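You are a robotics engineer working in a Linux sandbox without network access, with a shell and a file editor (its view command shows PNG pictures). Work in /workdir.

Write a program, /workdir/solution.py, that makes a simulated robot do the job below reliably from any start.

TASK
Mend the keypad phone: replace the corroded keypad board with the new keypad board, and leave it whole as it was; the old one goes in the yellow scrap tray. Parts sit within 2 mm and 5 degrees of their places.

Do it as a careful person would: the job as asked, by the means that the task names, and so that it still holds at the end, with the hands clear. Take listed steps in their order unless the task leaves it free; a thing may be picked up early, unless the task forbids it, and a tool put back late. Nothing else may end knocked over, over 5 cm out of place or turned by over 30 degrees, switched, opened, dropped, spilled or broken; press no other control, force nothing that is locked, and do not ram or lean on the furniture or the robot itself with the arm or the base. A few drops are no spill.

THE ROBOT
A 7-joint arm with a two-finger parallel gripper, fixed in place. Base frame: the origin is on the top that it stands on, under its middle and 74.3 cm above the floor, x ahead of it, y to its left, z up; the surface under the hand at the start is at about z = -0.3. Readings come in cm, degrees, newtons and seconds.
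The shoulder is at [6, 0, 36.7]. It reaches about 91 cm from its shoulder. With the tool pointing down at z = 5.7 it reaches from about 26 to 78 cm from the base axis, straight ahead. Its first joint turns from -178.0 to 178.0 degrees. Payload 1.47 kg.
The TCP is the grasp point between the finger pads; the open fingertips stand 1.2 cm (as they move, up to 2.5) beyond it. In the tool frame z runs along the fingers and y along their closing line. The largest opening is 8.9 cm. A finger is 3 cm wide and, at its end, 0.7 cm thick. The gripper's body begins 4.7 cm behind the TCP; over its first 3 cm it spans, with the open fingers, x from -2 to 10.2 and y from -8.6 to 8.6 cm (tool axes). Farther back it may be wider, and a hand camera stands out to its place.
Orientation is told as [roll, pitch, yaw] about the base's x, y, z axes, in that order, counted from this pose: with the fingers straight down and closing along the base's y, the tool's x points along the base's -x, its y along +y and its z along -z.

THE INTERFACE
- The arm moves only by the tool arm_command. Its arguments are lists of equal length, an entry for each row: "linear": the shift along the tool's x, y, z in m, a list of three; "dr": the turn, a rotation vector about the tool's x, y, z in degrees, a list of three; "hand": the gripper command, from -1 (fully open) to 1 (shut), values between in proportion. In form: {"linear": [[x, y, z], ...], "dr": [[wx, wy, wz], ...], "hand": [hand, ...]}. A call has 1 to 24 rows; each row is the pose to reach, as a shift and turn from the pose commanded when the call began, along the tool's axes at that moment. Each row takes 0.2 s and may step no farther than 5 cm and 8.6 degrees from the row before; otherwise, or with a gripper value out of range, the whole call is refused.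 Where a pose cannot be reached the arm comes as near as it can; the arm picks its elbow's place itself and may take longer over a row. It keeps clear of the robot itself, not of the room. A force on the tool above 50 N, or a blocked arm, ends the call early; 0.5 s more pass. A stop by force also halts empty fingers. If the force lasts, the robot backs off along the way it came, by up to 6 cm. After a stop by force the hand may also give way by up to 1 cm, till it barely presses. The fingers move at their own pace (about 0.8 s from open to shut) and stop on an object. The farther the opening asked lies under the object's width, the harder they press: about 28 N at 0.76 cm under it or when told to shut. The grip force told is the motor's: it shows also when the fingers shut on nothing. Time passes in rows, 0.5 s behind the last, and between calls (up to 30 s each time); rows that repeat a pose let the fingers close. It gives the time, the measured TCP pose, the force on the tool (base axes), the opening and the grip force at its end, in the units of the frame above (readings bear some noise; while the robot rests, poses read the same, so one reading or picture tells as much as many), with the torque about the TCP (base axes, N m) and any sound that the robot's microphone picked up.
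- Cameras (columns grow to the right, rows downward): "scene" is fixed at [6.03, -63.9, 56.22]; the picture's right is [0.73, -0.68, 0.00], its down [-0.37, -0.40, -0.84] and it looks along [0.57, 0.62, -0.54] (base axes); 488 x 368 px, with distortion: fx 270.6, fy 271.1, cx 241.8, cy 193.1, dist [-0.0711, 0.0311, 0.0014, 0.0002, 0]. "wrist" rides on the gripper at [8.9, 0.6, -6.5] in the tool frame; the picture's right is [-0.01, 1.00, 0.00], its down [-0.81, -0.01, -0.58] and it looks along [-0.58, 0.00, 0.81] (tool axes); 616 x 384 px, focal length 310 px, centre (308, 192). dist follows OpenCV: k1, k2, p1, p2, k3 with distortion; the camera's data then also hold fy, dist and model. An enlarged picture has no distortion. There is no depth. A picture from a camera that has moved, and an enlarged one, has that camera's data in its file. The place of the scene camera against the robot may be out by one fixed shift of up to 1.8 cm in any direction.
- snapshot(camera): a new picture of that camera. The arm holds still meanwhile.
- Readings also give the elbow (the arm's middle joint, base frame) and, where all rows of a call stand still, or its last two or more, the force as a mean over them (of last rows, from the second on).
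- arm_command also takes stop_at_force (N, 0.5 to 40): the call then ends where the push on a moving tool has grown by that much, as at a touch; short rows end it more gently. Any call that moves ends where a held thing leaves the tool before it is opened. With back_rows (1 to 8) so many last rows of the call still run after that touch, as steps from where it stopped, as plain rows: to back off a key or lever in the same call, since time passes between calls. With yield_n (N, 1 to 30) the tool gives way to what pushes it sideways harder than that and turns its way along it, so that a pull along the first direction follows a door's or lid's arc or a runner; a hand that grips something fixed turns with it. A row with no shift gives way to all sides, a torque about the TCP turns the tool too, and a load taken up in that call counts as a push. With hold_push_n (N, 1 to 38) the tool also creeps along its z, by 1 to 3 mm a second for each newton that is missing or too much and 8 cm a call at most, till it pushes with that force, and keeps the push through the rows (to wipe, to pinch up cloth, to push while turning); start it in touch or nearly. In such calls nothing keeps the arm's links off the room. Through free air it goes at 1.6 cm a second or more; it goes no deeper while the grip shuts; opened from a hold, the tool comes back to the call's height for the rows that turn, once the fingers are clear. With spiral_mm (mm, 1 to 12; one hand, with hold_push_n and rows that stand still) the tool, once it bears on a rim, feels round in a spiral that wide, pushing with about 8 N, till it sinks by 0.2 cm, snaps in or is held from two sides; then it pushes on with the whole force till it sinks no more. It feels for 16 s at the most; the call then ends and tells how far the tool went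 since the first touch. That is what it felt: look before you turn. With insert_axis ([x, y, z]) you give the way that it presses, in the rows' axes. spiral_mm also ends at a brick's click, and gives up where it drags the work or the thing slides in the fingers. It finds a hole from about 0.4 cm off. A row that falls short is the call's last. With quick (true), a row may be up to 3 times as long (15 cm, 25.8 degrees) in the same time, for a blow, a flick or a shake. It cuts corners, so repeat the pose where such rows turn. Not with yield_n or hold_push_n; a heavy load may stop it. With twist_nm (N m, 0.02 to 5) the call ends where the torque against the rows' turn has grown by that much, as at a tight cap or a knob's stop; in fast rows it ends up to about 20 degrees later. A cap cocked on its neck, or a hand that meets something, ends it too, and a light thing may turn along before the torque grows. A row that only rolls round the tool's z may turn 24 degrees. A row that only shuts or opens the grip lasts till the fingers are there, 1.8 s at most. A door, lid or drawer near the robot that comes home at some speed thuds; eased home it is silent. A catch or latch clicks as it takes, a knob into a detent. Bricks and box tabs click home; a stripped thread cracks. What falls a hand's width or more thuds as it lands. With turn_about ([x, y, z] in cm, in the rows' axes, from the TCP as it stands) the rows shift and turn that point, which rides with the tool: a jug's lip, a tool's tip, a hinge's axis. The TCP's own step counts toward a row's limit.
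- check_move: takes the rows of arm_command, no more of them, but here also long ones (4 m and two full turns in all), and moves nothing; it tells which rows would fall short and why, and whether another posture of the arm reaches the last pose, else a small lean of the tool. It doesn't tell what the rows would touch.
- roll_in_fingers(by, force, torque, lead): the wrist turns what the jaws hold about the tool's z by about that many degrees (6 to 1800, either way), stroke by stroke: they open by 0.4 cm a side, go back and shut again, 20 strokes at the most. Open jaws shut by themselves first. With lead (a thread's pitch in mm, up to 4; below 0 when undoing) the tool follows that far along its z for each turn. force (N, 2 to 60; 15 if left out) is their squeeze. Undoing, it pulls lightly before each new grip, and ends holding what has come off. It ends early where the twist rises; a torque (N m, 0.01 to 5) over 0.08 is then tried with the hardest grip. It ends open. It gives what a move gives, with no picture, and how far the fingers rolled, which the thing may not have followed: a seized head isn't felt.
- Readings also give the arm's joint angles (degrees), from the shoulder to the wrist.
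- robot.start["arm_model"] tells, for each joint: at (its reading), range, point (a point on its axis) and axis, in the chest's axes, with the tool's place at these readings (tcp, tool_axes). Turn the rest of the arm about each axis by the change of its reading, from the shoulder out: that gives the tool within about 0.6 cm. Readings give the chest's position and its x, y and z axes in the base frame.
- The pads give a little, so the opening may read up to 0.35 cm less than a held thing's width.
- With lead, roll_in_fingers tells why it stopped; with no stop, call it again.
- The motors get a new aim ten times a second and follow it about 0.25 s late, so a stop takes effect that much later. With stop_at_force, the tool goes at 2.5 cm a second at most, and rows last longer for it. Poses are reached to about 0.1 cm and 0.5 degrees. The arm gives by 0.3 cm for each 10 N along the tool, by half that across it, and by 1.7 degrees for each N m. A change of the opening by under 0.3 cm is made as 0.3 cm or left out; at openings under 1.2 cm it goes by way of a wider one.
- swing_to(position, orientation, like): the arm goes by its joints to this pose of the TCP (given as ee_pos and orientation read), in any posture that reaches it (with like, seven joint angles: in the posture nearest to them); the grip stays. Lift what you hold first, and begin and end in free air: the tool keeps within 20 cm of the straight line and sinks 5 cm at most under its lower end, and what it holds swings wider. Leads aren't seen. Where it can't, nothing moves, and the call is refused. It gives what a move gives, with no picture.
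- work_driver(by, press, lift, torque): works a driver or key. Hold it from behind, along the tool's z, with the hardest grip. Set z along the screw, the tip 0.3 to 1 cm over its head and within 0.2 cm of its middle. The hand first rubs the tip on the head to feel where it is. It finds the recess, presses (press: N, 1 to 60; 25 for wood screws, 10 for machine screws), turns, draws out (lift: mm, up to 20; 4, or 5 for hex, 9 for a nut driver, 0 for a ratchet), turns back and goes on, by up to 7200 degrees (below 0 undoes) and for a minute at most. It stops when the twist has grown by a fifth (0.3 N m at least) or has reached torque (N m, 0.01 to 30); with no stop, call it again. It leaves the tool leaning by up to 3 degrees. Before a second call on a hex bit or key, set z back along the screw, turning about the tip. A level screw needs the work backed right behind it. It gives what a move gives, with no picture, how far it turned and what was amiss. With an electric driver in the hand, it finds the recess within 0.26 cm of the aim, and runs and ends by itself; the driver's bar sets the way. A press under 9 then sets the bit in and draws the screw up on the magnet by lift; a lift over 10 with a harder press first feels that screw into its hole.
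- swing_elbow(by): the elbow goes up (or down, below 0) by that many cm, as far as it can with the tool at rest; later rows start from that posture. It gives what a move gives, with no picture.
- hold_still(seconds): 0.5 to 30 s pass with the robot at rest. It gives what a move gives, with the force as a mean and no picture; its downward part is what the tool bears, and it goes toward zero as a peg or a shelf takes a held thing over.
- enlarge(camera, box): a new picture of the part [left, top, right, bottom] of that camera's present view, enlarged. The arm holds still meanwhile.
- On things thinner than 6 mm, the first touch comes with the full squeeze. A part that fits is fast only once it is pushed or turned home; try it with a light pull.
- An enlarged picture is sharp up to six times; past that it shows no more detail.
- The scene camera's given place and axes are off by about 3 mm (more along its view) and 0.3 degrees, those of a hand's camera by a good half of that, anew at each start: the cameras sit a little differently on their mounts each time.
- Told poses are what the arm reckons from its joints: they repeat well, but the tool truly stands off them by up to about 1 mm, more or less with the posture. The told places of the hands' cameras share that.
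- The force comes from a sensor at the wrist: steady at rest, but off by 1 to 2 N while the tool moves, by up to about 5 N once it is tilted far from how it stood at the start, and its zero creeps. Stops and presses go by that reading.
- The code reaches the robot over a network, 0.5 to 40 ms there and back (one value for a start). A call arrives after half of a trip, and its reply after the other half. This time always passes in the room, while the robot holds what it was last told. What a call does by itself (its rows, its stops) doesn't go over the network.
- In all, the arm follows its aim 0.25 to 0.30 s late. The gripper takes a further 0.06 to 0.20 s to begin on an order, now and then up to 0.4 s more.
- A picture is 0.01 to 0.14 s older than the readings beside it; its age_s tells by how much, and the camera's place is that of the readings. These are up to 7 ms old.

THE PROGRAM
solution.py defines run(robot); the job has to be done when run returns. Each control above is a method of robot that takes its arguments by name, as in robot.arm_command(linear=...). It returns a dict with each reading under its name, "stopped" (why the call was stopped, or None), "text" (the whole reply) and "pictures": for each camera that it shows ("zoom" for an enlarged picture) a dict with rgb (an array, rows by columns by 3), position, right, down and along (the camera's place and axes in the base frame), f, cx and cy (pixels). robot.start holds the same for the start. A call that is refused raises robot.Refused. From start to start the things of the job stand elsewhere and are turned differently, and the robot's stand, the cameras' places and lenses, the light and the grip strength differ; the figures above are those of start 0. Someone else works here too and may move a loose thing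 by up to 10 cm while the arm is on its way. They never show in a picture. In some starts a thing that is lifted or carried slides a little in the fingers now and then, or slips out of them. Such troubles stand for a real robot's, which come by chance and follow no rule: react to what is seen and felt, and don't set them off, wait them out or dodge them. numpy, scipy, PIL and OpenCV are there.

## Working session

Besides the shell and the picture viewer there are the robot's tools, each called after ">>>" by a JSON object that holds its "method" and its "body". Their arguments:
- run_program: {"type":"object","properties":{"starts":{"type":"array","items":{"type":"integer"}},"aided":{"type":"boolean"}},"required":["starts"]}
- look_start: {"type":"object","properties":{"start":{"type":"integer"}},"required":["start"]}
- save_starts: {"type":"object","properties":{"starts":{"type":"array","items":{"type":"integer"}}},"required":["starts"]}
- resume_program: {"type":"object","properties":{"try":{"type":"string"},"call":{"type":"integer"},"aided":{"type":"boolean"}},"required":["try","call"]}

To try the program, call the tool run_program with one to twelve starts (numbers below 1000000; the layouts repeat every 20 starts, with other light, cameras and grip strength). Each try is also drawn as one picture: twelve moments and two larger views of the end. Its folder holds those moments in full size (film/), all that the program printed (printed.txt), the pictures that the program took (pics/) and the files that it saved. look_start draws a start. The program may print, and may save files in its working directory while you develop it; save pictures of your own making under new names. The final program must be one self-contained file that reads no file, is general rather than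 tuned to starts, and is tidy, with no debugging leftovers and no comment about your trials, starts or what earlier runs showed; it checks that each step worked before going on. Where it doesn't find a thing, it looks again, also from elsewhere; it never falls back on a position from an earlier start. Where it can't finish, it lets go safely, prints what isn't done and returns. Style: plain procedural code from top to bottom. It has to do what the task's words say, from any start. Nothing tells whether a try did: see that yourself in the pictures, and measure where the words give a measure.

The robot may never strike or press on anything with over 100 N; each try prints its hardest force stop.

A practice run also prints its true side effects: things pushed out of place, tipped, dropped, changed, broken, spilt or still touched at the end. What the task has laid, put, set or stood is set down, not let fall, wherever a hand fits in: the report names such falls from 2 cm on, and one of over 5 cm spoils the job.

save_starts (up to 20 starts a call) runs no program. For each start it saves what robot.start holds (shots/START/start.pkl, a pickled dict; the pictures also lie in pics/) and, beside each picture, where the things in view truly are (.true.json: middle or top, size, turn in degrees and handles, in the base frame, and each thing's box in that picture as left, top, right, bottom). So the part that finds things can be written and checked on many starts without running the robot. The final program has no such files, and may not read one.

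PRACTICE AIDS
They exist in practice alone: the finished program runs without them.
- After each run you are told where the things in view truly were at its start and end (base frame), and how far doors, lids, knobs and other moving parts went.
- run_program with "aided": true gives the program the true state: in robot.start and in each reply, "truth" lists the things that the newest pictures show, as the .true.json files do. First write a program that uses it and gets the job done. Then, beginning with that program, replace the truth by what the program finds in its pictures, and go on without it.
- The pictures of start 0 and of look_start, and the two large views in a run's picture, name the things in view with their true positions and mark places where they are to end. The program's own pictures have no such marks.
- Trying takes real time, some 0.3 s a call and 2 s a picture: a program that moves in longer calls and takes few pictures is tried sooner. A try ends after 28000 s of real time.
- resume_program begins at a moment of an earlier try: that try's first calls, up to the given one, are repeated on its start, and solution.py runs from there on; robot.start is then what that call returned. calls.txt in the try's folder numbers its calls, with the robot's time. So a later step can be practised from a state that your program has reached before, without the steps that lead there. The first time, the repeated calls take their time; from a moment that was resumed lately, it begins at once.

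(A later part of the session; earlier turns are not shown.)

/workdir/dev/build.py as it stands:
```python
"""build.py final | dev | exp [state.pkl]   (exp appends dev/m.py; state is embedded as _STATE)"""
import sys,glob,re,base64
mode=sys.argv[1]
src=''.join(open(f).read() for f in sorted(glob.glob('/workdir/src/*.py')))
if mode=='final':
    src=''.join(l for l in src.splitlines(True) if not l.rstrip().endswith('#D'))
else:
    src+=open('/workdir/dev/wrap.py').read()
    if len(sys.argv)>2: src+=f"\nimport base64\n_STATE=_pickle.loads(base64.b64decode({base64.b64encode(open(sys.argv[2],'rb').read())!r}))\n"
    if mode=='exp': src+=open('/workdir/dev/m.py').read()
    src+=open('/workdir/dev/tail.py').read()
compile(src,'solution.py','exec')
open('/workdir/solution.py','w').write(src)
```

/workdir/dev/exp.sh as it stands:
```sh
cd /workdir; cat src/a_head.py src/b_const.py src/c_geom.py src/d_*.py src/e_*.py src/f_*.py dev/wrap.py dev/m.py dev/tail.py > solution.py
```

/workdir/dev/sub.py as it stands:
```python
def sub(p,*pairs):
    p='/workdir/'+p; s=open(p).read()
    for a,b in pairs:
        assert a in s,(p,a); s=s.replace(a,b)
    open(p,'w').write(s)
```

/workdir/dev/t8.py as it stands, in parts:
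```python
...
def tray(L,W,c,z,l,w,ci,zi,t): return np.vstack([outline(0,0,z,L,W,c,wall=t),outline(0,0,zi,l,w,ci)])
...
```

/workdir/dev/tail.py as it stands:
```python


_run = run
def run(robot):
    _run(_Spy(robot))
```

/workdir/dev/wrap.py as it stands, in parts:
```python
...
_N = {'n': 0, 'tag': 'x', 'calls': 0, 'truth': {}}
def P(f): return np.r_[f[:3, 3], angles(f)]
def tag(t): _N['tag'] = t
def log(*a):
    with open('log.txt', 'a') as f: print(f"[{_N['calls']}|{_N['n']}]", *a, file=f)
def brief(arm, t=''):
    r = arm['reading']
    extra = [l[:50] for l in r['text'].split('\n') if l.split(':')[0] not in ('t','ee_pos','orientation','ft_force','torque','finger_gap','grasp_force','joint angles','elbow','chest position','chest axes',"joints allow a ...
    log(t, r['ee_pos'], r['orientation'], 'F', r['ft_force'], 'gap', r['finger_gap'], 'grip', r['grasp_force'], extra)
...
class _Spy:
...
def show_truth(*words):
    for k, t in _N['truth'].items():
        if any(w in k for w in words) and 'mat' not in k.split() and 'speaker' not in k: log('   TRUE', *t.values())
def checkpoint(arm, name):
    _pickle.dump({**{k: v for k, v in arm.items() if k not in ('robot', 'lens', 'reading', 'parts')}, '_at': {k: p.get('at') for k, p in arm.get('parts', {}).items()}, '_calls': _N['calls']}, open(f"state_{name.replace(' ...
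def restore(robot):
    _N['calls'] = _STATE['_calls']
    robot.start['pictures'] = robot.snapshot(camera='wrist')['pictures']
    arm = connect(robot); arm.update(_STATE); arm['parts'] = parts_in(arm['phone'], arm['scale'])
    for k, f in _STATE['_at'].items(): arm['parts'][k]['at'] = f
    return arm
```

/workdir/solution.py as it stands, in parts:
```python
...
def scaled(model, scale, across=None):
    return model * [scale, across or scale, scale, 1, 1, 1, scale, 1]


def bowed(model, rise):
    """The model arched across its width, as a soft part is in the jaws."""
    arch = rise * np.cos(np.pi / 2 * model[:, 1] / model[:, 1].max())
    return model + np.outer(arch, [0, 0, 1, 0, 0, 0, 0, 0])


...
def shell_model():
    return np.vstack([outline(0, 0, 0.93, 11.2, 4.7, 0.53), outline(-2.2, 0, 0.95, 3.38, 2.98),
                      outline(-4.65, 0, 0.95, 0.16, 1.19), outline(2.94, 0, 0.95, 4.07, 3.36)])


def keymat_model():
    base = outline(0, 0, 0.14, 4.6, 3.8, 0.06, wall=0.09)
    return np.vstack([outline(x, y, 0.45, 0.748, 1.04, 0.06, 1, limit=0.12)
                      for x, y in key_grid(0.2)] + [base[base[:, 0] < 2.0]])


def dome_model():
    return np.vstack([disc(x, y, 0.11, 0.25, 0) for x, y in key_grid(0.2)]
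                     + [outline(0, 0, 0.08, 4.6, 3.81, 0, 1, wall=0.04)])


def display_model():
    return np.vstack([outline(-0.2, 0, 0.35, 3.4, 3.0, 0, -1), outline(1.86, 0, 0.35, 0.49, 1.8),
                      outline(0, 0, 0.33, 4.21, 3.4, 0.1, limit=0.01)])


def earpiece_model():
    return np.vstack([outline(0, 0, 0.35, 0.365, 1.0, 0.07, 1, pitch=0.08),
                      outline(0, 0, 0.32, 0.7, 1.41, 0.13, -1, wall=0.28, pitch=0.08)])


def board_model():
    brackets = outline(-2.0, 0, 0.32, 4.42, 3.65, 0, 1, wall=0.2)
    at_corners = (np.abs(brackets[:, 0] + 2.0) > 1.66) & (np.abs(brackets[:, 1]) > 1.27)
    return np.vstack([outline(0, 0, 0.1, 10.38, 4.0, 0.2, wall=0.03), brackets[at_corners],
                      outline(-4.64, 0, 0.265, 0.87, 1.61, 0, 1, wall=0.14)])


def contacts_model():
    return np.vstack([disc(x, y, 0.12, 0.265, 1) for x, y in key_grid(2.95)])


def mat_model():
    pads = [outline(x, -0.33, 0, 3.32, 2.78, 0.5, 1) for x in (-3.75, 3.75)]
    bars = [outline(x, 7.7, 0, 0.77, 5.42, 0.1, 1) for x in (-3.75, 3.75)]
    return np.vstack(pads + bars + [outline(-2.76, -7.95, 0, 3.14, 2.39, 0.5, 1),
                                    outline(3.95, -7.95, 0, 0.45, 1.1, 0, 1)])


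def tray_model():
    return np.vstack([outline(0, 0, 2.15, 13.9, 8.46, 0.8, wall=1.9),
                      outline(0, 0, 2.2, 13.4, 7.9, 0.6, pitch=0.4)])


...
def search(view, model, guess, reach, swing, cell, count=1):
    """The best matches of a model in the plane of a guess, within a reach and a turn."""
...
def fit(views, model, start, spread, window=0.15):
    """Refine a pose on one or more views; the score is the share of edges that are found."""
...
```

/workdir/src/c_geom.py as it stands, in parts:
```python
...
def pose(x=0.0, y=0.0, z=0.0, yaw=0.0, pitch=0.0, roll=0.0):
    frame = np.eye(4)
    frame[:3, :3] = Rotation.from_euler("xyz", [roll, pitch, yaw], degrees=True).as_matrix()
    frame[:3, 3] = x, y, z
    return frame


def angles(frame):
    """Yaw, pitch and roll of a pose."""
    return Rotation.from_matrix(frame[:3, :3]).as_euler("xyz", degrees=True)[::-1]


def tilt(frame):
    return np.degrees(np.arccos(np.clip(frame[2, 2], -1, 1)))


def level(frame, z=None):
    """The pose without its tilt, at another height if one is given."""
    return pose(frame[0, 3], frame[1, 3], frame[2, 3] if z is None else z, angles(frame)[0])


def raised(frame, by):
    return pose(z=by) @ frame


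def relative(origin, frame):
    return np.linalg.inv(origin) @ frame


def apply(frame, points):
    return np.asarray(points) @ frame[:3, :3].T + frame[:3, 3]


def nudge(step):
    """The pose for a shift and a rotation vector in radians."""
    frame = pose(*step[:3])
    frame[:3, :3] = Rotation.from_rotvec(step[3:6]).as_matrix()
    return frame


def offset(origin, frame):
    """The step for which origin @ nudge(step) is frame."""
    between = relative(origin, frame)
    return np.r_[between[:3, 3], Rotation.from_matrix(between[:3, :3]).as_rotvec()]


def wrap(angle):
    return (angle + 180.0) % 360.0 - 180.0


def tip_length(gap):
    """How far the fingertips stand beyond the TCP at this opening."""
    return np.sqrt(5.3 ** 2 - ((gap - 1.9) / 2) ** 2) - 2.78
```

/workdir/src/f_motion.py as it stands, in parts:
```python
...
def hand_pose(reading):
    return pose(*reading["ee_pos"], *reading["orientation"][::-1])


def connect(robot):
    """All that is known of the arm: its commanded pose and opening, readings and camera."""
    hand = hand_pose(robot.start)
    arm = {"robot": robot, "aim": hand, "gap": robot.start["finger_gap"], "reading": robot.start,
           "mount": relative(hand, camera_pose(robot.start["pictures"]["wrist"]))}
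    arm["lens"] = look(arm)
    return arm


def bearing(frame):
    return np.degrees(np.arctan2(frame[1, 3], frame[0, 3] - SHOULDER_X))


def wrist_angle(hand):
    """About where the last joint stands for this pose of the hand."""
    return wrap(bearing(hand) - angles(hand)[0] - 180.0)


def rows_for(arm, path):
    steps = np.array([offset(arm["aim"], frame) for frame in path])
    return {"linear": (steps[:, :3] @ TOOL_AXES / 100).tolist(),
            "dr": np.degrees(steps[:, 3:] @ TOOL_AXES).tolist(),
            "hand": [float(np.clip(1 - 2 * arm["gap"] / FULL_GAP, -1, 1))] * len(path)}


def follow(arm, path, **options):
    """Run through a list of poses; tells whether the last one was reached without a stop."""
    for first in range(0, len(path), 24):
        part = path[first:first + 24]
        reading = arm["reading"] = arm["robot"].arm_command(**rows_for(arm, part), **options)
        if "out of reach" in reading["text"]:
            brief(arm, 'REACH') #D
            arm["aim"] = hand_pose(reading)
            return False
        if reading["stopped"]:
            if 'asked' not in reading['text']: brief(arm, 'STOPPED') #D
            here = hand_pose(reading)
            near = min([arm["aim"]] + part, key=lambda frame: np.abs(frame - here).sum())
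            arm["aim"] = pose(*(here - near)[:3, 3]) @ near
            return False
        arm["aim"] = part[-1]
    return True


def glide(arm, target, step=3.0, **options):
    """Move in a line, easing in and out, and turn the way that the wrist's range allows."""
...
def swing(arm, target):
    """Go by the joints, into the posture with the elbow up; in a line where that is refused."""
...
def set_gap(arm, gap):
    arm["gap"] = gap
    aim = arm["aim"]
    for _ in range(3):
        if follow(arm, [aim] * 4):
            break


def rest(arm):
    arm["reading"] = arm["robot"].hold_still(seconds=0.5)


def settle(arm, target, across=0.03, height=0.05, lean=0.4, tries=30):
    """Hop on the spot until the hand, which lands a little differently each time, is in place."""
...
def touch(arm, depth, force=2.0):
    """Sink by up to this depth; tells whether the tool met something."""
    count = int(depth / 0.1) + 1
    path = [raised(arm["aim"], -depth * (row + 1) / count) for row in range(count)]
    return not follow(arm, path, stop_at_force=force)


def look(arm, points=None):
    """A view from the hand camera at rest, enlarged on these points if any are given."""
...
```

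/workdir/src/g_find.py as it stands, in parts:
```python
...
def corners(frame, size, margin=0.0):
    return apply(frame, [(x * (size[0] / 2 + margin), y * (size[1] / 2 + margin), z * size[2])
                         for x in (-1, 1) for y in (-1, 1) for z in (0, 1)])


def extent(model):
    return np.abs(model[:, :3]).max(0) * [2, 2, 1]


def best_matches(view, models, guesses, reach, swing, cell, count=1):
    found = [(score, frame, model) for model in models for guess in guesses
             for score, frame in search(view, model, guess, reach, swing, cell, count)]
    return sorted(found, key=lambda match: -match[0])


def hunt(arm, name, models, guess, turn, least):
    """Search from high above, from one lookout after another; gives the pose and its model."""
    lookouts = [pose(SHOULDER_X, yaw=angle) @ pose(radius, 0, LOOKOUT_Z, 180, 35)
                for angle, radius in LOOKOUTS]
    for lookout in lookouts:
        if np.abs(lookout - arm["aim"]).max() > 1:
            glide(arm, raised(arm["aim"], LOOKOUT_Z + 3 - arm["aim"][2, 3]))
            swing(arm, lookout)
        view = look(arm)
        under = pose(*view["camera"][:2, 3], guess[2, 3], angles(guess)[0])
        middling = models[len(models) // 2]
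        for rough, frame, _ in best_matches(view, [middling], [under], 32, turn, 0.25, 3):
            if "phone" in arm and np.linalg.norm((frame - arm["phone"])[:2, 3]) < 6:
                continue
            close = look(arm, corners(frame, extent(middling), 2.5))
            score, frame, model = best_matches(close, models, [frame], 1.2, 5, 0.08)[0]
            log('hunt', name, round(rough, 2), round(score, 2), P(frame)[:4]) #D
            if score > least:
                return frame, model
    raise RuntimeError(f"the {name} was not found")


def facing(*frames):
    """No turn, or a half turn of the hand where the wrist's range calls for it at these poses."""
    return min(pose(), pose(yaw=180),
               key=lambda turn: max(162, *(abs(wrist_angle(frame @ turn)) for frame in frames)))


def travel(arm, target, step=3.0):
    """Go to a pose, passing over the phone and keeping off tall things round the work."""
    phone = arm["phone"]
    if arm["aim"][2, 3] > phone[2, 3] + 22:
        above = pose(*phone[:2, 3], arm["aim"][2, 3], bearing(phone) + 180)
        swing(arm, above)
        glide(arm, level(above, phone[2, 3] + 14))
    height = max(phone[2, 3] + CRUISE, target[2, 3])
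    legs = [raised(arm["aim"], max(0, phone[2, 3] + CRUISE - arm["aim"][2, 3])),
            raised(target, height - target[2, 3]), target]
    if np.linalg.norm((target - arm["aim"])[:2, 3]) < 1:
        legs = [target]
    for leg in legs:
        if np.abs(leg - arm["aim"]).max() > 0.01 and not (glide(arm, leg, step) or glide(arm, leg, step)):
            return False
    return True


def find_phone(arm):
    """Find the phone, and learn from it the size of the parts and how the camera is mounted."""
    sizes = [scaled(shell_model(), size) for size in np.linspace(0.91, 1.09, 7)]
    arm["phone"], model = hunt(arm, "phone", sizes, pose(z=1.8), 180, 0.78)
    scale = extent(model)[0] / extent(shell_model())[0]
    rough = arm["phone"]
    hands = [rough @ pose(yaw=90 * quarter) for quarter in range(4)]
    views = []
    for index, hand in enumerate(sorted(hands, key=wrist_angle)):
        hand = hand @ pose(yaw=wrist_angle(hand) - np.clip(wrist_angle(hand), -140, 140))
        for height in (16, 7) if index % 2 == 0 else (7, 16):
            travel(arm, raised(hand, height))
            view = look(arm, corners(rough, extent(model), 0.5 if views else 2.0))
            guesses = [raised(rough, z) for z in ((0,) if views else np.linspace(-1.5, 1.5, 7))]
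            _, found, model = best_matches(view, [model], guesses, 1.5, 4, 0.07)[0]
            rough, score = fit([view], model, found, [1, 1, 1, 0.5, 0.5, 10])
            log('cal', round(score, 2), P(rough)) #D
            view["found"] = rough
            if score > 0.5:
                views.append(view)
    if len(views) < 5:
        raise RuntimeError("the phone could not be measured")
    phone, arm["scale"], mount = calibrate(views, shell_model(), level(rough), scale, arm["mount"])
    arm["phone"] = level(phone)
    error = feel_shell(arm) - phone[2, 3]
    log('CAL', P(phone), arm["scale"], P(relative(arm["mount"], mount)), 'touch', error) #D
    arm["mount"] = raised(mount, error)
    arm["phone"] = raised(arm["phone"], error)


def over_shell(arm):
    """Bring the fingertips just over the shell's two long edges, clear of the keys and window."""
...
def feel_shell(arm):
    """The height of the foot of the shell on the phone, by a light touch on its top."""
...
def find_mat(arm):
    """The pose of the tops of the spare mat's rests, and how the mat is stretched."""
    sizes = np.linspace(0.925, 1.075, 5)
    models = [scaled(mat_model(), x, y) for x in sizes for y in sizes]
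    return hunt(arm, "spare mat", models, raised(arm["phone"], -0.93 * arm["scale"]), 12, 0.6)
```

```bash
cd /workdir; cp -r src dev/src_v1; cat > src/b_const.py <<'E'
FULL_GAP = 8.9
FINGER_WIDTH = 3.0
SHOULDER_X = 6.0
TOOL_AXES = np.diag([-1.0, 1.0, -1.0])   # the tool's axes in the upright frame used for the hand
FAINT_EDGE = 2.0                         # grey levels a pixel
TIGHT = 0.04                             # how near a fitted edge lies to the pictured one
IN_PLANE = [1, 1, 1e-3, 0.01, 0.01, 10]  # how far a fit may shift and turn a pose, axis by axis
PARALLEL = [1, 1, 0.5, 0.01, 0.01, 10]
FREE = [1, 1, 0.5, 8, 8, 10]
BITE_DEPTH = 0.1                         # how far the fingertips go below a thin part's top
CRUISE = 4.6                             # height of the TCP over the phone's seam when carrying
LOOKOUT_Z = 35.0
LOOKOUTS = [(20, 36, 35), (15, 26, 35), (20, 50, 35), (0, 32, 0), (50, 38, 35), (-20, 40, 35),
            (-20, 54, 35), (50, 52, 35), (45, 32, 0), (-45, 32, 0), (80, 36, 35)]
TRIES = 30
FEELS = [(0, 0), (0, 0), (0.05, 0), (-0.05, 0), (0, 0.05), (0, -0.05)]

E
cat > src/d_table.py <<'E'

# Each part at its nominal size.
#   seat: its x and z in the phone; depth: how far it sinks past the tops of its guides
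#   proud: how far it may stand above its seat; spare: its place on the spare mat
#   width, room, squeeze: between the gripped faces; how much wider and narrower the jaws go
#   grips: x, height and pitch of the fingertips, in its seat, on a rest and on a flat top;
#          None where it lies too flat for that and is bitten at its edges, with the given lean
#   soft: it bends, so it takes only the lightest grip
#   sink: how far the hand may go on past the part's place to feel it land
#   seen: the share of its edges that shows that it is there
RIGID = dict(squeeze=0.25, soft=False, sink=0.4, proud=0.15, seen=0.5)
SOFT = dict(squeeze=0.085, soft=True, proud=0.15, seen=0.5)
BOARD = dict(RIGID, size=(10.4, 4.0, 0.3), seat=(0, 0.3), depth=0.45, width=4.0, room=0.7,
             grips=[(0, -0.18, 0), (0, -0.18, 0), None], lean=36, seen=0.4)
PARTS = {
    "front shell": dict(
        RIGID, model=shell_model(), size=(11.2, 4.7, 0.95), seat=(0, 0), depth=1.0, proud=0.5,
        spare=(0, 7.7, 0), width=4.7, room=1.1, squeeze=0.9, grips=[(0, 0.16, 0)] * 3),
    "keymat": dict(
        SOFT, model=keymat_model(), size=(4.6, 3.8, 0.5), seat=(2.75, 0.52), depth=0.3,
        spare=(-3.75, -0.33, 0), width=3.27, room=0.8, grips=[(0.2, 0.2, 0)] * 3, sink=0.05),
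    "dome sheet": dict(
        SOFT, model=dome_model(), size=(4.6, 3.8, 0.12), seat=(2.75, 0.42), depth=0.6,
        spare=(3.75, -0.33, 0), width=3.8, room=0.6, grips=[None, (0, -0.18, 0), None], lean=60,
        sink=-0.14),
    "display": dict(
        RIGID, model=display_model(), size=(4.2, 3.4, 0.35), seat=(-2.0, 0.42), depth=0.22,
        spare=(-2.76, -7.95, 0), width=3.4, room=0.8, grips=[(0, 0.07, 0)] * 3),
    "earpiece": dict(
        RIGID, model=earpiece_model(), size=(0.7, 1.4, 0.35), seat=(-4.64, 0.42), depth=0.2,
        spare=(1.0, -5.0, -0.75), width=1.4, room=0.6,
        grips=[(-0.25, 0.165, -11)] + [(-0.25, 0.115, -11)] * 2),
    "old board": dict(BOARD, model=board_model()),
    "new board": dict(BOARD, model=board_model()),
}
ON_BOARD = ["earpiece", "display", "dome sheet", "keymat"]
E
python - <<'E'
import sys; sys.path.insert(0,'/workdir/dev')
from sub import sub
sub('src/c_geom.py',('''def apply(frame''','''def distance(frame, other):
    return np.linalg.norm((frame - other)[:3, 3])


def apply(frame'''))
s=open('/workdir/src/c_geom.py').read().rstrip('\n')+'\n'; open('/workdir/src/c_geom.py','w').write(s+'\n')
sub('src/f_motion.py',('''def follow(arm''','''def in_reach(arm, path):
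    return "fall short" not in arm["robot"].check_move(**rows_for(arm, path))["text"]


def follow(arm'''),
('''"reading": robot.start,
           "mount": relative(''','''"reading": robot.start,
           "load": None, "mount": relative('''))
s=open('/workdir/src/g_find.py').read()
a=s.index('def travel'); b=s.index('def find_phone')
sub('src/g_find.py',('''pose(radius, 0, LOOKOUT_Z, 180, 35)
                for angle, radius in LOOKOUTS]''','''pose(radius, 0, LOOKOUT_Z, 180, pitch)
                for angle, radius, pitch in LOOKOUTS]'''),
(s[a:b],'''def camera_outward(frame):
    """The pose, turned by half where that brings the hand's camera to the far side."""
    return min(frame, frame @ pose(yaw=180), key=lambda hand: abs(wrist_angle(hand)))


def travel(arm, target, step=3.0):
    """Go up, across and carefully down to a pose; tells whether it was reached."""
    phone = arm["phone"]
    if arm["aim"][2, 3] > phone[2, 3] + 22:
        above = pose(*phone[:2, 3], arm["aim"][2, 3], bearing(phone) + 180)
        swing(arm, above)
        glide(arm, level(above, phone[2, 3] + 14))
    if np.linalg.norm((target - arm["aim"])[:2, 3]) > 1 or tilt(relative(arm["aim"], target)) > 15:
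        for end in (arm["aim"], target):
            leg = raised(end, max(0, phone[2, 3] + CRUISE - end[2, 3]))
            if np.abs(leg - arm["aim"]).max() > 0.01 and not glide(arm, leg, step):
                return False
    return np.abs(target - arm["aim"]).max() < 0.01 or glide(arm, target, 0.8, stop_at_force=6)


'''),
('''    """The pose of the tops of the spare mat's rests, and how the mat is stretched."""''','''    """The pose of the tops of the spare mat's rests, and how the mat is stretched."""'''),
('''    return hunt(arm, "spare mat", models, raised(arm["phone"], -0.93 * arm["scale"]), 12, 0.6)
''','''    mat, model = hunt(arm, "spare mat", models, raised(arm["phone"], -0.93 * arm["scale"]), 12, 0.6)
    return mat, np.r_[extent(model)[:2] / extent(mat_model())[:2], 1]


def table_top(arm):
    return raised(arm["phone"], -2.1 * arm["scale"])


def find_tray(arm):
    return hunt(arm, "scrap tray", [scaled(tray_model(), arm["scale"])], table_top(arm), 90, 0.78)[0]


def find_new_board(arm):
    """Find the board that lies outside the phone and has clean contacts."""
    model = scaled(np.vstack([board_model(), contacts_model()]), arm["scale"])
    return hunt(arm, "new board", [model], raised(arm["phone"], -arm["scale"]), 180, 0.68)[0]
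'''))
E
cat > src/h_handle.py <<'E'


# ---------------------------------------------------------------- looking at parts

def parts_in(phone, scale):
    """The table of parts at the size that they have here, each at its seat in the phone."""
    parts = {}
    for name, part in PARTS.items():
        seat = phone @ pose(part["seat"][0] * scale, 0, part["seat"][1] * scale)
        parts[name] = dict(part, name=name, model=scaled(part["model"], scale), seat=seat, at=seat,
                           width=part["width"] * scale, size=np.multiply(part["size"], scale))
    parts["dome sheet"]["perch"] = parts["display"]["seat"] @ pose(0.7, 0, 0.35 * scale)
    return parts


def apart(part, frame, other):
    """How far the corners of a part lie apart at two poses, sideways and in height."""
    change = corners(relative(frame, other), part["size"]) - corners(pose(), part["size"])
    return np.hypot(change[:, 0], change[:, 1]).max(), np.abs(change[:, 2]).max()


def measure(views, part, guess, reach, bows=(0,), others=()):
    """A part's pose near a guess, and its score. What the views cannot tell is kept as guessed."""
    cell = 0.03 if part["size"][0] < 6 else 0.05
    matches = [(*fit(views, model, frame, PARALLEL if views[1:] else IN_PLANE), model)
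               for model in (bowed(part["model"], bow) for bow in bows)
               for _, frame in search(views[-1], model, guess, reach, 8, cell, 3)]
    matches.sort(key=lambda match: -match[1])
    plain, plain_score, model = matches[0]
    starts = [(model, frame) for frame, _, model in matches[:3]] + [(model, at) for at in others]
    free, free_score = max((fit(views, *start, FREE) for start in starts), key=lambda got: got[1])
    log('  measure', part['name'], len(views), P(relative(guess, plain))[:4], round(plain_score, 2), 'free', P(relative(guess, free)), round(free_score, 2), 'bow', round((model - part['model']).max(), 2)) #D
    differs = max(apart(part, plain, free)) > 0.1 or tilt(relative(plain, free)) > 4.5
    if differs and free_score > plain_score + (0.06 if part["size"][0] > 2 else 0.12):
        return free, free_score
    return plain, plain_score


def inspect(arm, part, guess):
    """Look closely, from three places, at where a part is thought to lie."""
    tag(part['name'].split()[-1] + '_insp') #D
    over = level(guess, max(guess[2, 3] + 5.5, arm["phone"][2, 3] + CRUISE)) @ facing(guess)
    inward = -np.sign(relative(arm["phone"], over)[1, 3] + 3)
    aside = pose(*(5 * inward * arm["phone"][:3, 1])) @ over
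    views = []
    for hand in (over, aside, over @ pose(x=4)):
        travel(arm, hand)
        views.append(look(arm, corners(guess, part["size"], 0.8)))
    return measure(views, part, level(guess), 0.8, others=[guess])


def glance(arm, part, guess):
    """A part's pose and score near a guess, as seen from where the hand is."""
    return measure([look(arm, corners(guess, part["size"], 0.8))], part, guess, 0.5)


def in_hand(arm, part, held):
    """How a part sits between the jaws, given how it should; None if it is not seen there."""
    places = (hand_pose(arm["reading"]) @ held, part["at"])
    view = look(arm, np.vstack([corners(place, part["size"], 0.6) for place in places]))
    bows = np.arange(0, 0.43, 0.06) if part["soft"] else (0,)
    frame, score = measure([view], part, view["hand"] @ held, 0.5, bows)
    left_below = fit([view], part["model"], part["at"], IN_PLANE)[1]
    log('   below', round(left_below, 2)) #D
    if score < max(part["seen"], 1.25 * left_below) or not jaws_fit(arm, part):
        return None
    seen = relative(view["hand"], frame)
    yaw, pitch, _ = angles(seen)
    return pose(seen[0, 3], 0, seen[2, 3], 180 * round(yaw / 180), pitch)


def candidates(arm, part, slopes):
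    """The likeliest poses of a part within 12 cm of its last place, as seen from high above."""
    length = part["size"].max()
    tiles = int(np.clip(4 - length / 3, 1, 3))
    ticks = (2 * np.arange(tiles) + 1) * 12 / tiles - 12
    leans = [pose(yaw=way) @ pose(pitch=slope) @ pose(yaw=-way)
             for slope in slopes for way in range(0, 360, 45 if slope else 360)]
    heights = np.linspace(0.2, 2.8, 5 - tiles) if slopes == [0] else (1.0, 2.2)
    found = []
    for x in ticks:
        for y in ticks:
            tile = level(part["at"], table_top(arm)[2, 3]) @ pose(x, y)
            view = look(arm, corners(tile, (length, length, 2), 12 / tiles))
            planes = [raised(tile, height) @ lean for height in heights for lean in leans]
            found += best_matches(view, [part["model"]], planes, 12 / tiles + 0.3,
                                  180 if length > 2 else 90, 0.025 + 0.012 * length, 2)
    taken = [other["at"] for other in arm["parts"].values()
             if other is not part and other["width"] == part["width"]]
    frames = []
    for score, frame, _ in sorted(found, key=lambda match: -match[0]):
        new = all(apart(part, frame, other)[0] > 1.0 for other in frames)
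        if len(frames) < 4 and new and all(distance(frame, other) > 2.5 for other in taken):
            log('  candidate', round(score, 2), P(frame)) #D
            frames.append(frame)
    return frames


def triangulate(arm, part, frames):
    """Refine poses seen from where the hand is by a second look from aside; the best comes first."""
    sights = []
    for hand in (arm["aim"], pose(*(-7 * arm["phone"][:3, 1])) @ arm["aim"]):
        travel(arm, hand)
        sights.append([look(arm, corners(frame, part["size"], 1.2)) for frame in frames])
    found = []
    for frame, *views in zip(frames, *sights):
        ray = (views[0]["camera"] - frame)[:3, 3]
        starts = [fit(views, part["model"], pose(*(ray * rise / ray[2])) @ frame, FREE, 0.35)[0]
                  for rise in np.linspace(-2.5, 2.5, 9)]
        found.append(max((fit(views, part["model"], start, FREE) for start in starts),
                         key=lambda got: got[1]))
        log('  triangulated', P(found[-1][0]), round(found[-1][1], 2)) #D
    return sorted(found, key=lambda got: -got[1])


def seek(arm, part):
    """Look round, from several places, for a part that has been moved or has fallen."""
    x, y = relative(arm["phone"], part["at"])[:2, 3]
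    over = camera_outward(arm["phone"] @ pose(x, min(y, 2), 20))
    for back, slopes in ((4, [0]), (4, [0, 15]), (10, [0]), (0, [8, 30]), (10, [20, 45])):
        tag(part['name'].split()[-1] + '_seek') #D
        travel(arm, over @ pose(x=-back))
        set_gap(arm, FULL_GAP)
        for guess, rough in triangulate(arm, part, candidates(arm, part, slopes)):
            if rough > 0.7 * part["seen"] and abs(guess[2, 3] - arm["phone"][2, 3]) < 3:
                frame, score = inspect(arm, part, guess)
                if score > part["seen"] + 0.1:
                    return frame
    raise RuntimeError(f"the {part['name']} was not found")


def locate(arm, part):
    """Bring a part's pose up to date."""
    frame, score = inspect(arm, part, part["at"])
    log('LOCATE', part['name'], P(relative(part['at'], frame)), round(score, 2)); show_truth(part['name'].split()[-1]) #D
    least = part["seen"]
    if score > 0.6 * least and apart(part, frame, part["at"])[0] > 0.5:
        frame, score = inspect(arm, part, frame)
        least += 0.1
    if score < least:
        frame = seek(arm, part)
        log('SOUGHT', part['name'], P(frame)); show_truth(part['name'].split()[-1]) #D
    if tilt(frame) < 1 and abs(frame[2, 3] - part["at"][2, 3]) < 0.15:
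        frame = raised(frame, (part["at"][2, 3] - frame[2, 3]) / 2)
    part["at"] = frame


# ---------------------------------------------------------------- moving parts

def jaws_fit(arm, part):
    """Whether the opening and the grip force are those of a hold on this part."""
    spare = arm["reading"]["finger_gap"] - part["width"]
    if part["soft"]:
        return -0.2 < spare < 0.08 and arm["reading"]["grasp_force"] < 8
    return abs(spare) < 0.1


def behind_corner(part, pitch):
    """The hand's pose at this pitch, from the lower corners of the fingertips on a part."""
    return pose(pitch=pitch) @ pose(-FINGER_WIDTH / 2 * np.sign(pitch), 0, tip_length(part["width"]))


def plan_bite(arm, part, frame, goal):
    """The hand's pose for a bite at a part's edges, leaning as steeply as the arm's reach allows.

    The pads are rounded at their ends; the more they lean, the sharper are their lower corners.
    """
    for share in (1, 0.85, 0.7, 0.5, 0.25):
        hand = camera_outward(frame @ pose(z=0.1)) @ behind_corner(part, share * part["lean"])
        ends = [hand, goal @ relative(frame, hand)]
        if in_reach(arm, [raised(end, height) for end in ends for height in (2, 0)]):
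            break
    log('   lean', share) #D
    return hand


def plan_grip(arm, part, goal, misses):
    """Where the hand grips a part as it lies, whether that is a bite, and where it then goes.

    A part that lies astray is tried in another way after each miss. A grip that does not suit
    the goal takes the part to a place where it can be gripped anew.
    """
    frame = part["at"]
    near = [place for place in ("seat", "rest", "perch")
            if place in part and distance(frame, part[place]) < 1.2]
    flat = frame[2, 3] < table_top(arm)[2, 3] + 0.75 and tilt(frame) < 3
    grip = part["grips"][0 if "seat" in near else 1 if near or flat == misses % 2 else 2]
    if grip is None:
        goal = "perch" if "perch" in part else goal
        frame = level(frame, part["seat"][2, 3]) if near else frame
        return plan_bite(arm, part, frame, part[goal]), True, goal
    x, height, pitch = grip
    side = 0 if near else (0, 1, -1)[misses // 2 % 3]
    if side:
        x, pitch, goal = side * 0.3 * part["size"][0], side * abs(pitch), "rest"
    hand = frame @ pose(x, 0, height) @ behind_corner(part, pitch) @ facing(frame, part[goal])
    return hand @ pose(yaw=180 * (angles(hand)[1] < -15)), False, goal


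def aim_bite(arm, part, hand):
    """Centre a bite by another look with the hand leaning, and set its depth by a touch."""
    seen, score = glance(arm, part, part["at"])
    if score > part["seen"] and distance(seen, part["at"]) < 0.3:
        shift = pose(*(seen - part["at"])[:2, 3])
        hand, part["at"] = shift @ hand, shift @ part["at"]
    set_gap(arm, 1.0)
    glide(arm, raised(hand, 1.0), 0.4)
    touch(arm, 1.5)
    rest(arm)
    longer = (tip_length(1.0) - tip_length(part["width"])) * hand[2, 2]
    top = arm["reading"]["ee_pos"][2] - longer - hand[2, 3]
    log('   top', round(top, 3)) #D
    glide(arm, raised(hand, 1.5), 0.4)
    return raised(hand, np.clip(top, -0.2, 0.2) - BITE_DEPTH)


def rehearse_grip(arm, wide, narrow):
    """The jaws stop in steps that shift at each full opening: find steps that suit a soft part."""
    for attempt in range(30):
        set_gap(arm, wide)
        set_gap(arm, narrow)
        if abs(arm["reading"]["finger_gap"] - narrow) < 0.018 + 0.002 * attempt:
            break
        set_gap(arm, FULL_GAP - 0.13 * (attempt % 15))
    log('  rehearsed', attempt, round(narrow, 3), arm["reading"]["finger_gap"]) #D


def let_go(arm, depth=0.0):
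    """Lower what is held by up to this depth until it lands, open the jaws and rise."""
    if depth > 0:
        touch(arm, depth, 1.5)
    set_gap(arm, arm["load"]["width"] + 0.45)
    arm["load"] = None
    glide(arm, raised(arm["aim"], 1.5), 0.4)


def lift_off_pins(arm):
    """Raise a gripped part a little; tells whether the board and its display stayed down."""
    display = arm["parts"]["display"]
    before, first_score = glance(arm, display, display["at"])
    for _ in range(2):
        glide(arm, raised(arm["aim"], 0.33), 0.1)
        if first_score > 0.6:
            after, score = glance(arm, display, before)
            if score < 0.7 * first_score or apart(display, before, after)[1] > 0.15:
                log('  BOARD CAME UP'); show_truth('keypad board') #D
                return False
    return True


def pick(arm, part, hand, bite, misses):
    """Grip a part and lift it clear; gives its pose in the hand, or None if that failed."""
    tag(part['name'].split()[-1] + '_pick') #D
    wide, narrow = part["width"] + part["room"], part["width"] - part["squeeze"]
    if not travel(arm, raised(hand, 1.5)):
        return None
    if bite:
        hand = aim_bite(arm, part, hand)
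    hand = raised(hand, (0, -0.02, 0.02)[misses % 3])
    if part["soft"]:
        rehearse_grip(arm, wide, narrow)
    set_gap(arm, wide + 0.03 * abs(angles(hand)[2]))
    settle(arm, raised(hand, 1.0), 0.05, 0.1)
    if touch(arm, 0.9, 4.0):
        brief(arm, 'BLOCKED') #D
        glide(arm, raised(hand, 1.5), 0.4)
        return None
    settle(arm, hand, 0.025, 0.02, 0.25)
    log('   miss', P(relative(hand, hand_pose(arm['reading']))), arm['reading']['joint angles']) #D
    set_gap(arm, narrow)
    arm["load"] = part
    brief(arm, f"grip {part['width'] - arm['reading']['finger_gap']:.3f} {arm['reading']['ee_pos'][2] - hand[2, 3]:.3f}") #D
    held = relative(hand_pose(arm["reading"]), part["at"])
    on_pins = part["soft"] and distance(part["seat"], part["at"]) < 1
    binds = on_pins and bite and arm["reading"]["grasp_force"] > 0.75 + 0.2 * misses
    if jaws_fit(arm, part) and not binds and (not on_pins or lift_off_pins(arm)):
        glide(arm, raised(hand, 1.1), 0.2)
        held = in_hand(arm, part, held)
        brief(arm, 'up'); show_truth(part['name'].split()[-1]) #D
        if held is not None and not (on_pins and tilt(hand @ held) > 8.5):
            return held
    log('  PICK FAILED', part['name'], 'bite' * bite, 'binds' * binds) #D
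    let_go(arm, arm["aim"][2, 3] - hand[2, 3])
    return None


def put(arm, part, held, goal):
    """Set a held part down and let it go. In its seat, feel about until it goes all the way."""
    tag(part['name'].split()[-1] + '_put') #D
    target, hover = part[goal], part["depth"] + 0.15
    for shift in FEELS:
        if not travel(arm, raised(target @ np.linalg.inv(held), hover + 0.4), 1.5):
            log('  CARRY STOPPED'); show_truth(part['name'].split()[-1]) #D
            slipped = "left the tool" in arm["reading"]["text"]
            carried = hand_pose(arm["reading"]) @ held
            part["at"] = level(carried, table_top(arm)[2, 3] + 0.4)
            if not slipped or in_hand(arm, part, held) is None:
                return let_go(arm, 0 if slipped else carried[2, 3] - table_top(arm)[2, 3])
            continue
        part["at"] = target
        seen = in_hand(arm, part, held)
        held = held if seen is None else seen
        if seen is None: log('  UNSEEN'); show_truth(part['name'].split()[-1]) #D
        above = raised(target @ pose(*shift) @ np.linalg.inv(held), hover)
        settle(arm, above, 0.1 if goal == "rest" else 0.02)
        log('   hover', P(relative(target, hand_pose(arm['reading']) @ held)), arm['reading']['joint angles']) #D
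        touch(arm, hover + part["sink"], 1.5)
        brief(arm, 'down') #D
        rest(arm)
        height = relative(target, hand_pose(arm["reading"]) @ held)[2, 3]
        log('   at', P(relative(target, hand_pose(arm["reading"]) @ held))) #D
        if seen is None or goal != "seat" or height < part["depth"] / 2 or not jaws_fit(arm, part):
            break
    return let_go(arm)


def lies_at(part, goal):
    sideways, height = apart(part, part[goal], part["at"])
    if goal == "seat":
        turn = np.degrees(np.linalg.norm(offset(part["seat"], part["at"])[3:]))
        return sideways < 0.15 and height < part["proud"] and turn < 4
    return sideways < 1.2 and height < 0.5


def transfer(arm, part, goal):
    """Move a part to its seat or its rest, trying again until it is seen to lie there."""
    checkpoint(arm, part['name'] + '_' + goal) #D
    misses = 0
    for attempt in range(TRIES):
        if part["soft"] and attempt % 4 == 3:
            seat_board(arm)
        locate(arm, part)
        log('TRANSFER', part['name'], goal, attempt, P(relative(part[goal], part["at"])), lies_at(part, goal)) #D
        if lies_at(part, goal):
            return
        hand, bite, stop = plan_grip(arm, part, goal, misses)
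        held = pick(arm, part, hand, bite, misses)
        misses = misses + 1 if held is None else 0
        if held is not None:
            put(arm, part, held, stop)
    raise RuntimeError(f"the {part['name']} could not be put in its place")


def seat_board(arm):
    """See to it that the board lies in its seat, and take the seats on it from how it lies."""
    board = arm["board"]
    transfer(arm, board, "seat")
    for name in ON_BOARD:
        x, z = np.subtract(PARTS[name]["seat"], BOARD["seat"]) * arm["scale"]
        arm["parts"][name]["seat"] = level(board["at"]) @ pose(x, 0, z)
E
cat > src/i_run.py <<'E'


# ---------------------------------------------------------------- the job

def survey(arm):
    """Find the phone, the spare mat, the scrap tray and the new board."""
    find_phone(arm)
    parts = arm["parts"] = parts_in(arm["phone"], arm["scale"])
    arm["mat"], arm["stretch"] = find_mat(arm)
    arm["tray"] = find_tray(arm)
    parts["new board"]["at"] = parts["new board"]["rest"] = find_new_board(arm)


def take_apart(arm):
    """Lay the front shell and all that sits on the old board on the spare mat."""
    parts = arm["parts"]
    arm["board"] = parts["old board"]
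    for name in ["front shell"] + ON_BOARD[::-1]:
        if name in arm.get('skip', ()): continue #D
        parts[name]["rest"] = arm["mat"] @ pose(*(parts[name]["spare"] * arm["stretch"]))
        transfer(arm, parts[name], "rest")
        arm["mat"] = level(arm["mat"], parts["front shell"]["at"][2, 3])


def scrap_board(arm):
    """Lay the old board in the tray, and again if the tray has been moved meanwhile."""
    board = arm["parts"]["old board"]
    arm["tray"] = find_tray(arm)
    for _ in range(4):
        board["rest"] = raised(arm["tray"], 0.2)
        transfer(arm, board, "rest")
        arm["tray"] = find_tray(arm)
        if distance(arm["tray"], board["at"]) < 2:
            return
    raise RuntimeError("the old board is not in the scrap tray")


def rebuild(arm):
    """Seat the new board and the parts on it, then check those that still show once more."""
    arm["board"] = arm["parts"]["new board"]
    for name in ON_BOARD:
        seat_board(arm)
        transfer(arm, arm["parts"][name], "seat")
    seat_board(arm)
    for name in ("earpiece", "display", "keymat"):
        transfer(arm, arm["parts"][name], "seat")


def close_shell(arm):
    """Put the shell on and press it, harder each time, until it stands as low as at the start."""
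    shell = arm["parts"]["front shell"]
    transfer(arm, shell, "seat")
    checkpoint(arm, 'press') #D
    for force in (12, 20, 28, 35, 40, 40):
        over_shell(arm)
        touch(arm, 2.2, 2.0)
        touch(arm, 2.2, force)
        brief(arm, 'press') #D
        glide(arm, raised(arm["aim"], 2.5), 0.4)
        proud = feel_shell(arm) - arm["phone"][2, 3]
        locate(arm, shell)
        log('SHELL', force, proud, P(relative(shell['seat'], shell['at']))) #D
        if proud < 0.06 and max(apart(shell, shell["seat"], shell["at"])) < 0.15:
            return
    raise RuntimeError("the front shell did not snap shut")


def run(robot):
    steps = [("find the things", survey), ("take the phone apart", take_apart),
             ("scrap the old board", scrap_board), ("rebuild it on the new board", rebuild),
             ("close the shell", close_shell)]
    arm = connect(robot)
    if '_STATE' in globals(): arm, steps = restore(robot), steps[_STATE['_step']:] #D
    try:
        while steps:
            _N['step'] = 5 - len(steps) #D
            steps[0][1](arm)
            steps.pop(0)
        print("The phone is mended and the corroded board is in the scrap tray.")
    except (RuntimeError, robot.Refused) as problem:
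        print(f"Stopped: {problem}. Not done: {', '.join(name for name, _ in steps)}.")
        if arm["load"]:
            let_go(arm, arm["aim"][2, 3] - tip_length(arm["gap"]) - table_top(arm)[2, 3])
    glide(arm, raised(arm["aim"], min(15, LOOKOUT_Z - arm["aim"][2, 3])))
E
python - <<'E'
p='/workdir/dev/wrap.py'; s=open(p).read()
s=s[:s.index('def checkpoint')]+'''def checkpoint(arm, name):
    st = {k: v for k, v in arm.items() if k not in ('robot', 'lens', 'reading', 'parts', 'board', 'load')}
    st.update(_poses={k: {q: p[q] for q in ('at', 'seat', 'rest') if q in p} for k, p in arm['parts'].items()}, _calls=_N['calls'], _step=_N['step'], _board=arm['board']['name'], _name=name)
    _pickle.dump(st, open(f"state_{name.replace(' ','_')}_{_N['calls']}.st", 'wb'))
def restore(robot):
    _N['calls'] = _STATE['_calls']
    arm = connect(robot); arm.update(_STATE); arm['parts'] = parts_in(arm['phone'], arm['scale'])
    for k, f in _STATE['_poses'].items(): arm['parts'][k].update(f)
    arm['board'] = arm['parts'][_STATE['_board']]
    arm['skip'] = [k for k, p in arm['parts'].items() if 'rest' in p and not _STATE['_name'].startswith(k)]
    return arm
'''
open(p,'w').write(s)
open('/workdir/dev/tail.py','w').write('''

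_run = run
def run(robot):
    if '_STATE' in globals(): robot.start['pictures'] = robot.snapshot(camera='wrist')['pictures']
    _run(_Spy(robot))
''')
E
python dev/build.py final; awk 'length>100' solution.py; python -m pyflakes solution.py 2>&1 | head; python dev/build.py dev; df -h /workdir | tail -1; du -sh runs
```

```text
        frame, scale, correction = frame @ nudge(step), scale + step[6], correction @ nudge(step[7:])
    return hunt(arm, "scrap tray", [scaled(tray_model(), arm["scale"])], table_top(arm), 90, 0.78)[0]
    """Refine poses seen from where the hand is by a second look from aside; the best comes first."""
    return pose(pitch=pitch) @ pose(-FINGER_WIDTH / 2 * np.sign(pitch), 0, tip_length(part["width"]))
python3.13: No module named pyflakes
/dev/vda        252G  6.6G   75G   9% /
5.2G	runs
```

```bash
cd /workdir; python - <<'E'
import sys; sys.path.insert(0,'/workdir/dev')
from sub import sub
s=open('src/i_run.py').read()
a=s.index('    arm["tray"] = find_tray(arm)\n    for _ in'); b=s.index('    raise RuntimeError("the old board is not')
sub('src/i_run.py',(s[a:b],'''    for _ in range(5):
        board["rest"] = find_tray(arm)
        if lies_at(board, "rest"):
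            return
        transfer(arm, board, "rest")
'''),('''    arm["tray"] = find_tray(arm)\n''','''    parts["old board"]["rest"] = find_tray(arm)\n'''))
sub('src/g_find.py',('''    return hunt(arm, "scrap tray", [scaled(tray_model(), arm["scale"])], table_top(arm), 90, 0.78)[0]
''','''    """The pose of the scrap tray's floor."""
    model = scaled(tray_model(), arm["scale"])
    return raised(hunt(arm, "scrap tray", [model], table_top(arm), 90, 0.78)[0], 0.4)
'''))
sub('src/d_table.py',('sink=0.4, proud=0.15,','sink=0.4, proud=0.15, slack=1.2,'),('soft=True, proud=0.15,','soft=True, proud=0.15, slack=1.2,'),
('"old board": dict(BOARD, model=board_model())','"old board": dict(BOARD, model=board_model(), slack=2.8)'),
('#   proud: how far it may stand above its seat; spare: its place on the spare mat','#   proud: how far it may stand above its seat\n#   spare: its rest on the spare mat; slack: how far off its rest it may lie'))
sub('src/h_handle.py',('sideways < 1.2 and','sideways < part["slack"] and'),('[1] < -15)','[1] < -22)'),
('''    return pose(pitch=pitch) @ pose(-FINGER_WIDTH / 2 * np.sign(pitch), 0, tip_length(part["width"]))''','''    corner = FINGER_WIDTH / 2 * np.sign(pitch)
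    return pose(pitch=pitch) @ pose(-corner, 0, tip_length(part["width"]))'''),
('Refine poses seen from where the hand is by a second look from aside; the best comes first.','Refine poses seen from here by a second look from aside; the best comes first.'))
sub('src/e_vision.py',('''        frame, scale, correction = frame @ nudge(step), scale + step[6], correction @ nudge(step[7:])
''','''        frame, scale = frame @ nudge(step), scale + step[6]
        correction = correction @ nudge(step[7:])
'''))
E
rm -rf runs/00* runs/01* runs/02[0-8]*; python dev/build.py dev
```

```text
(no output)
```

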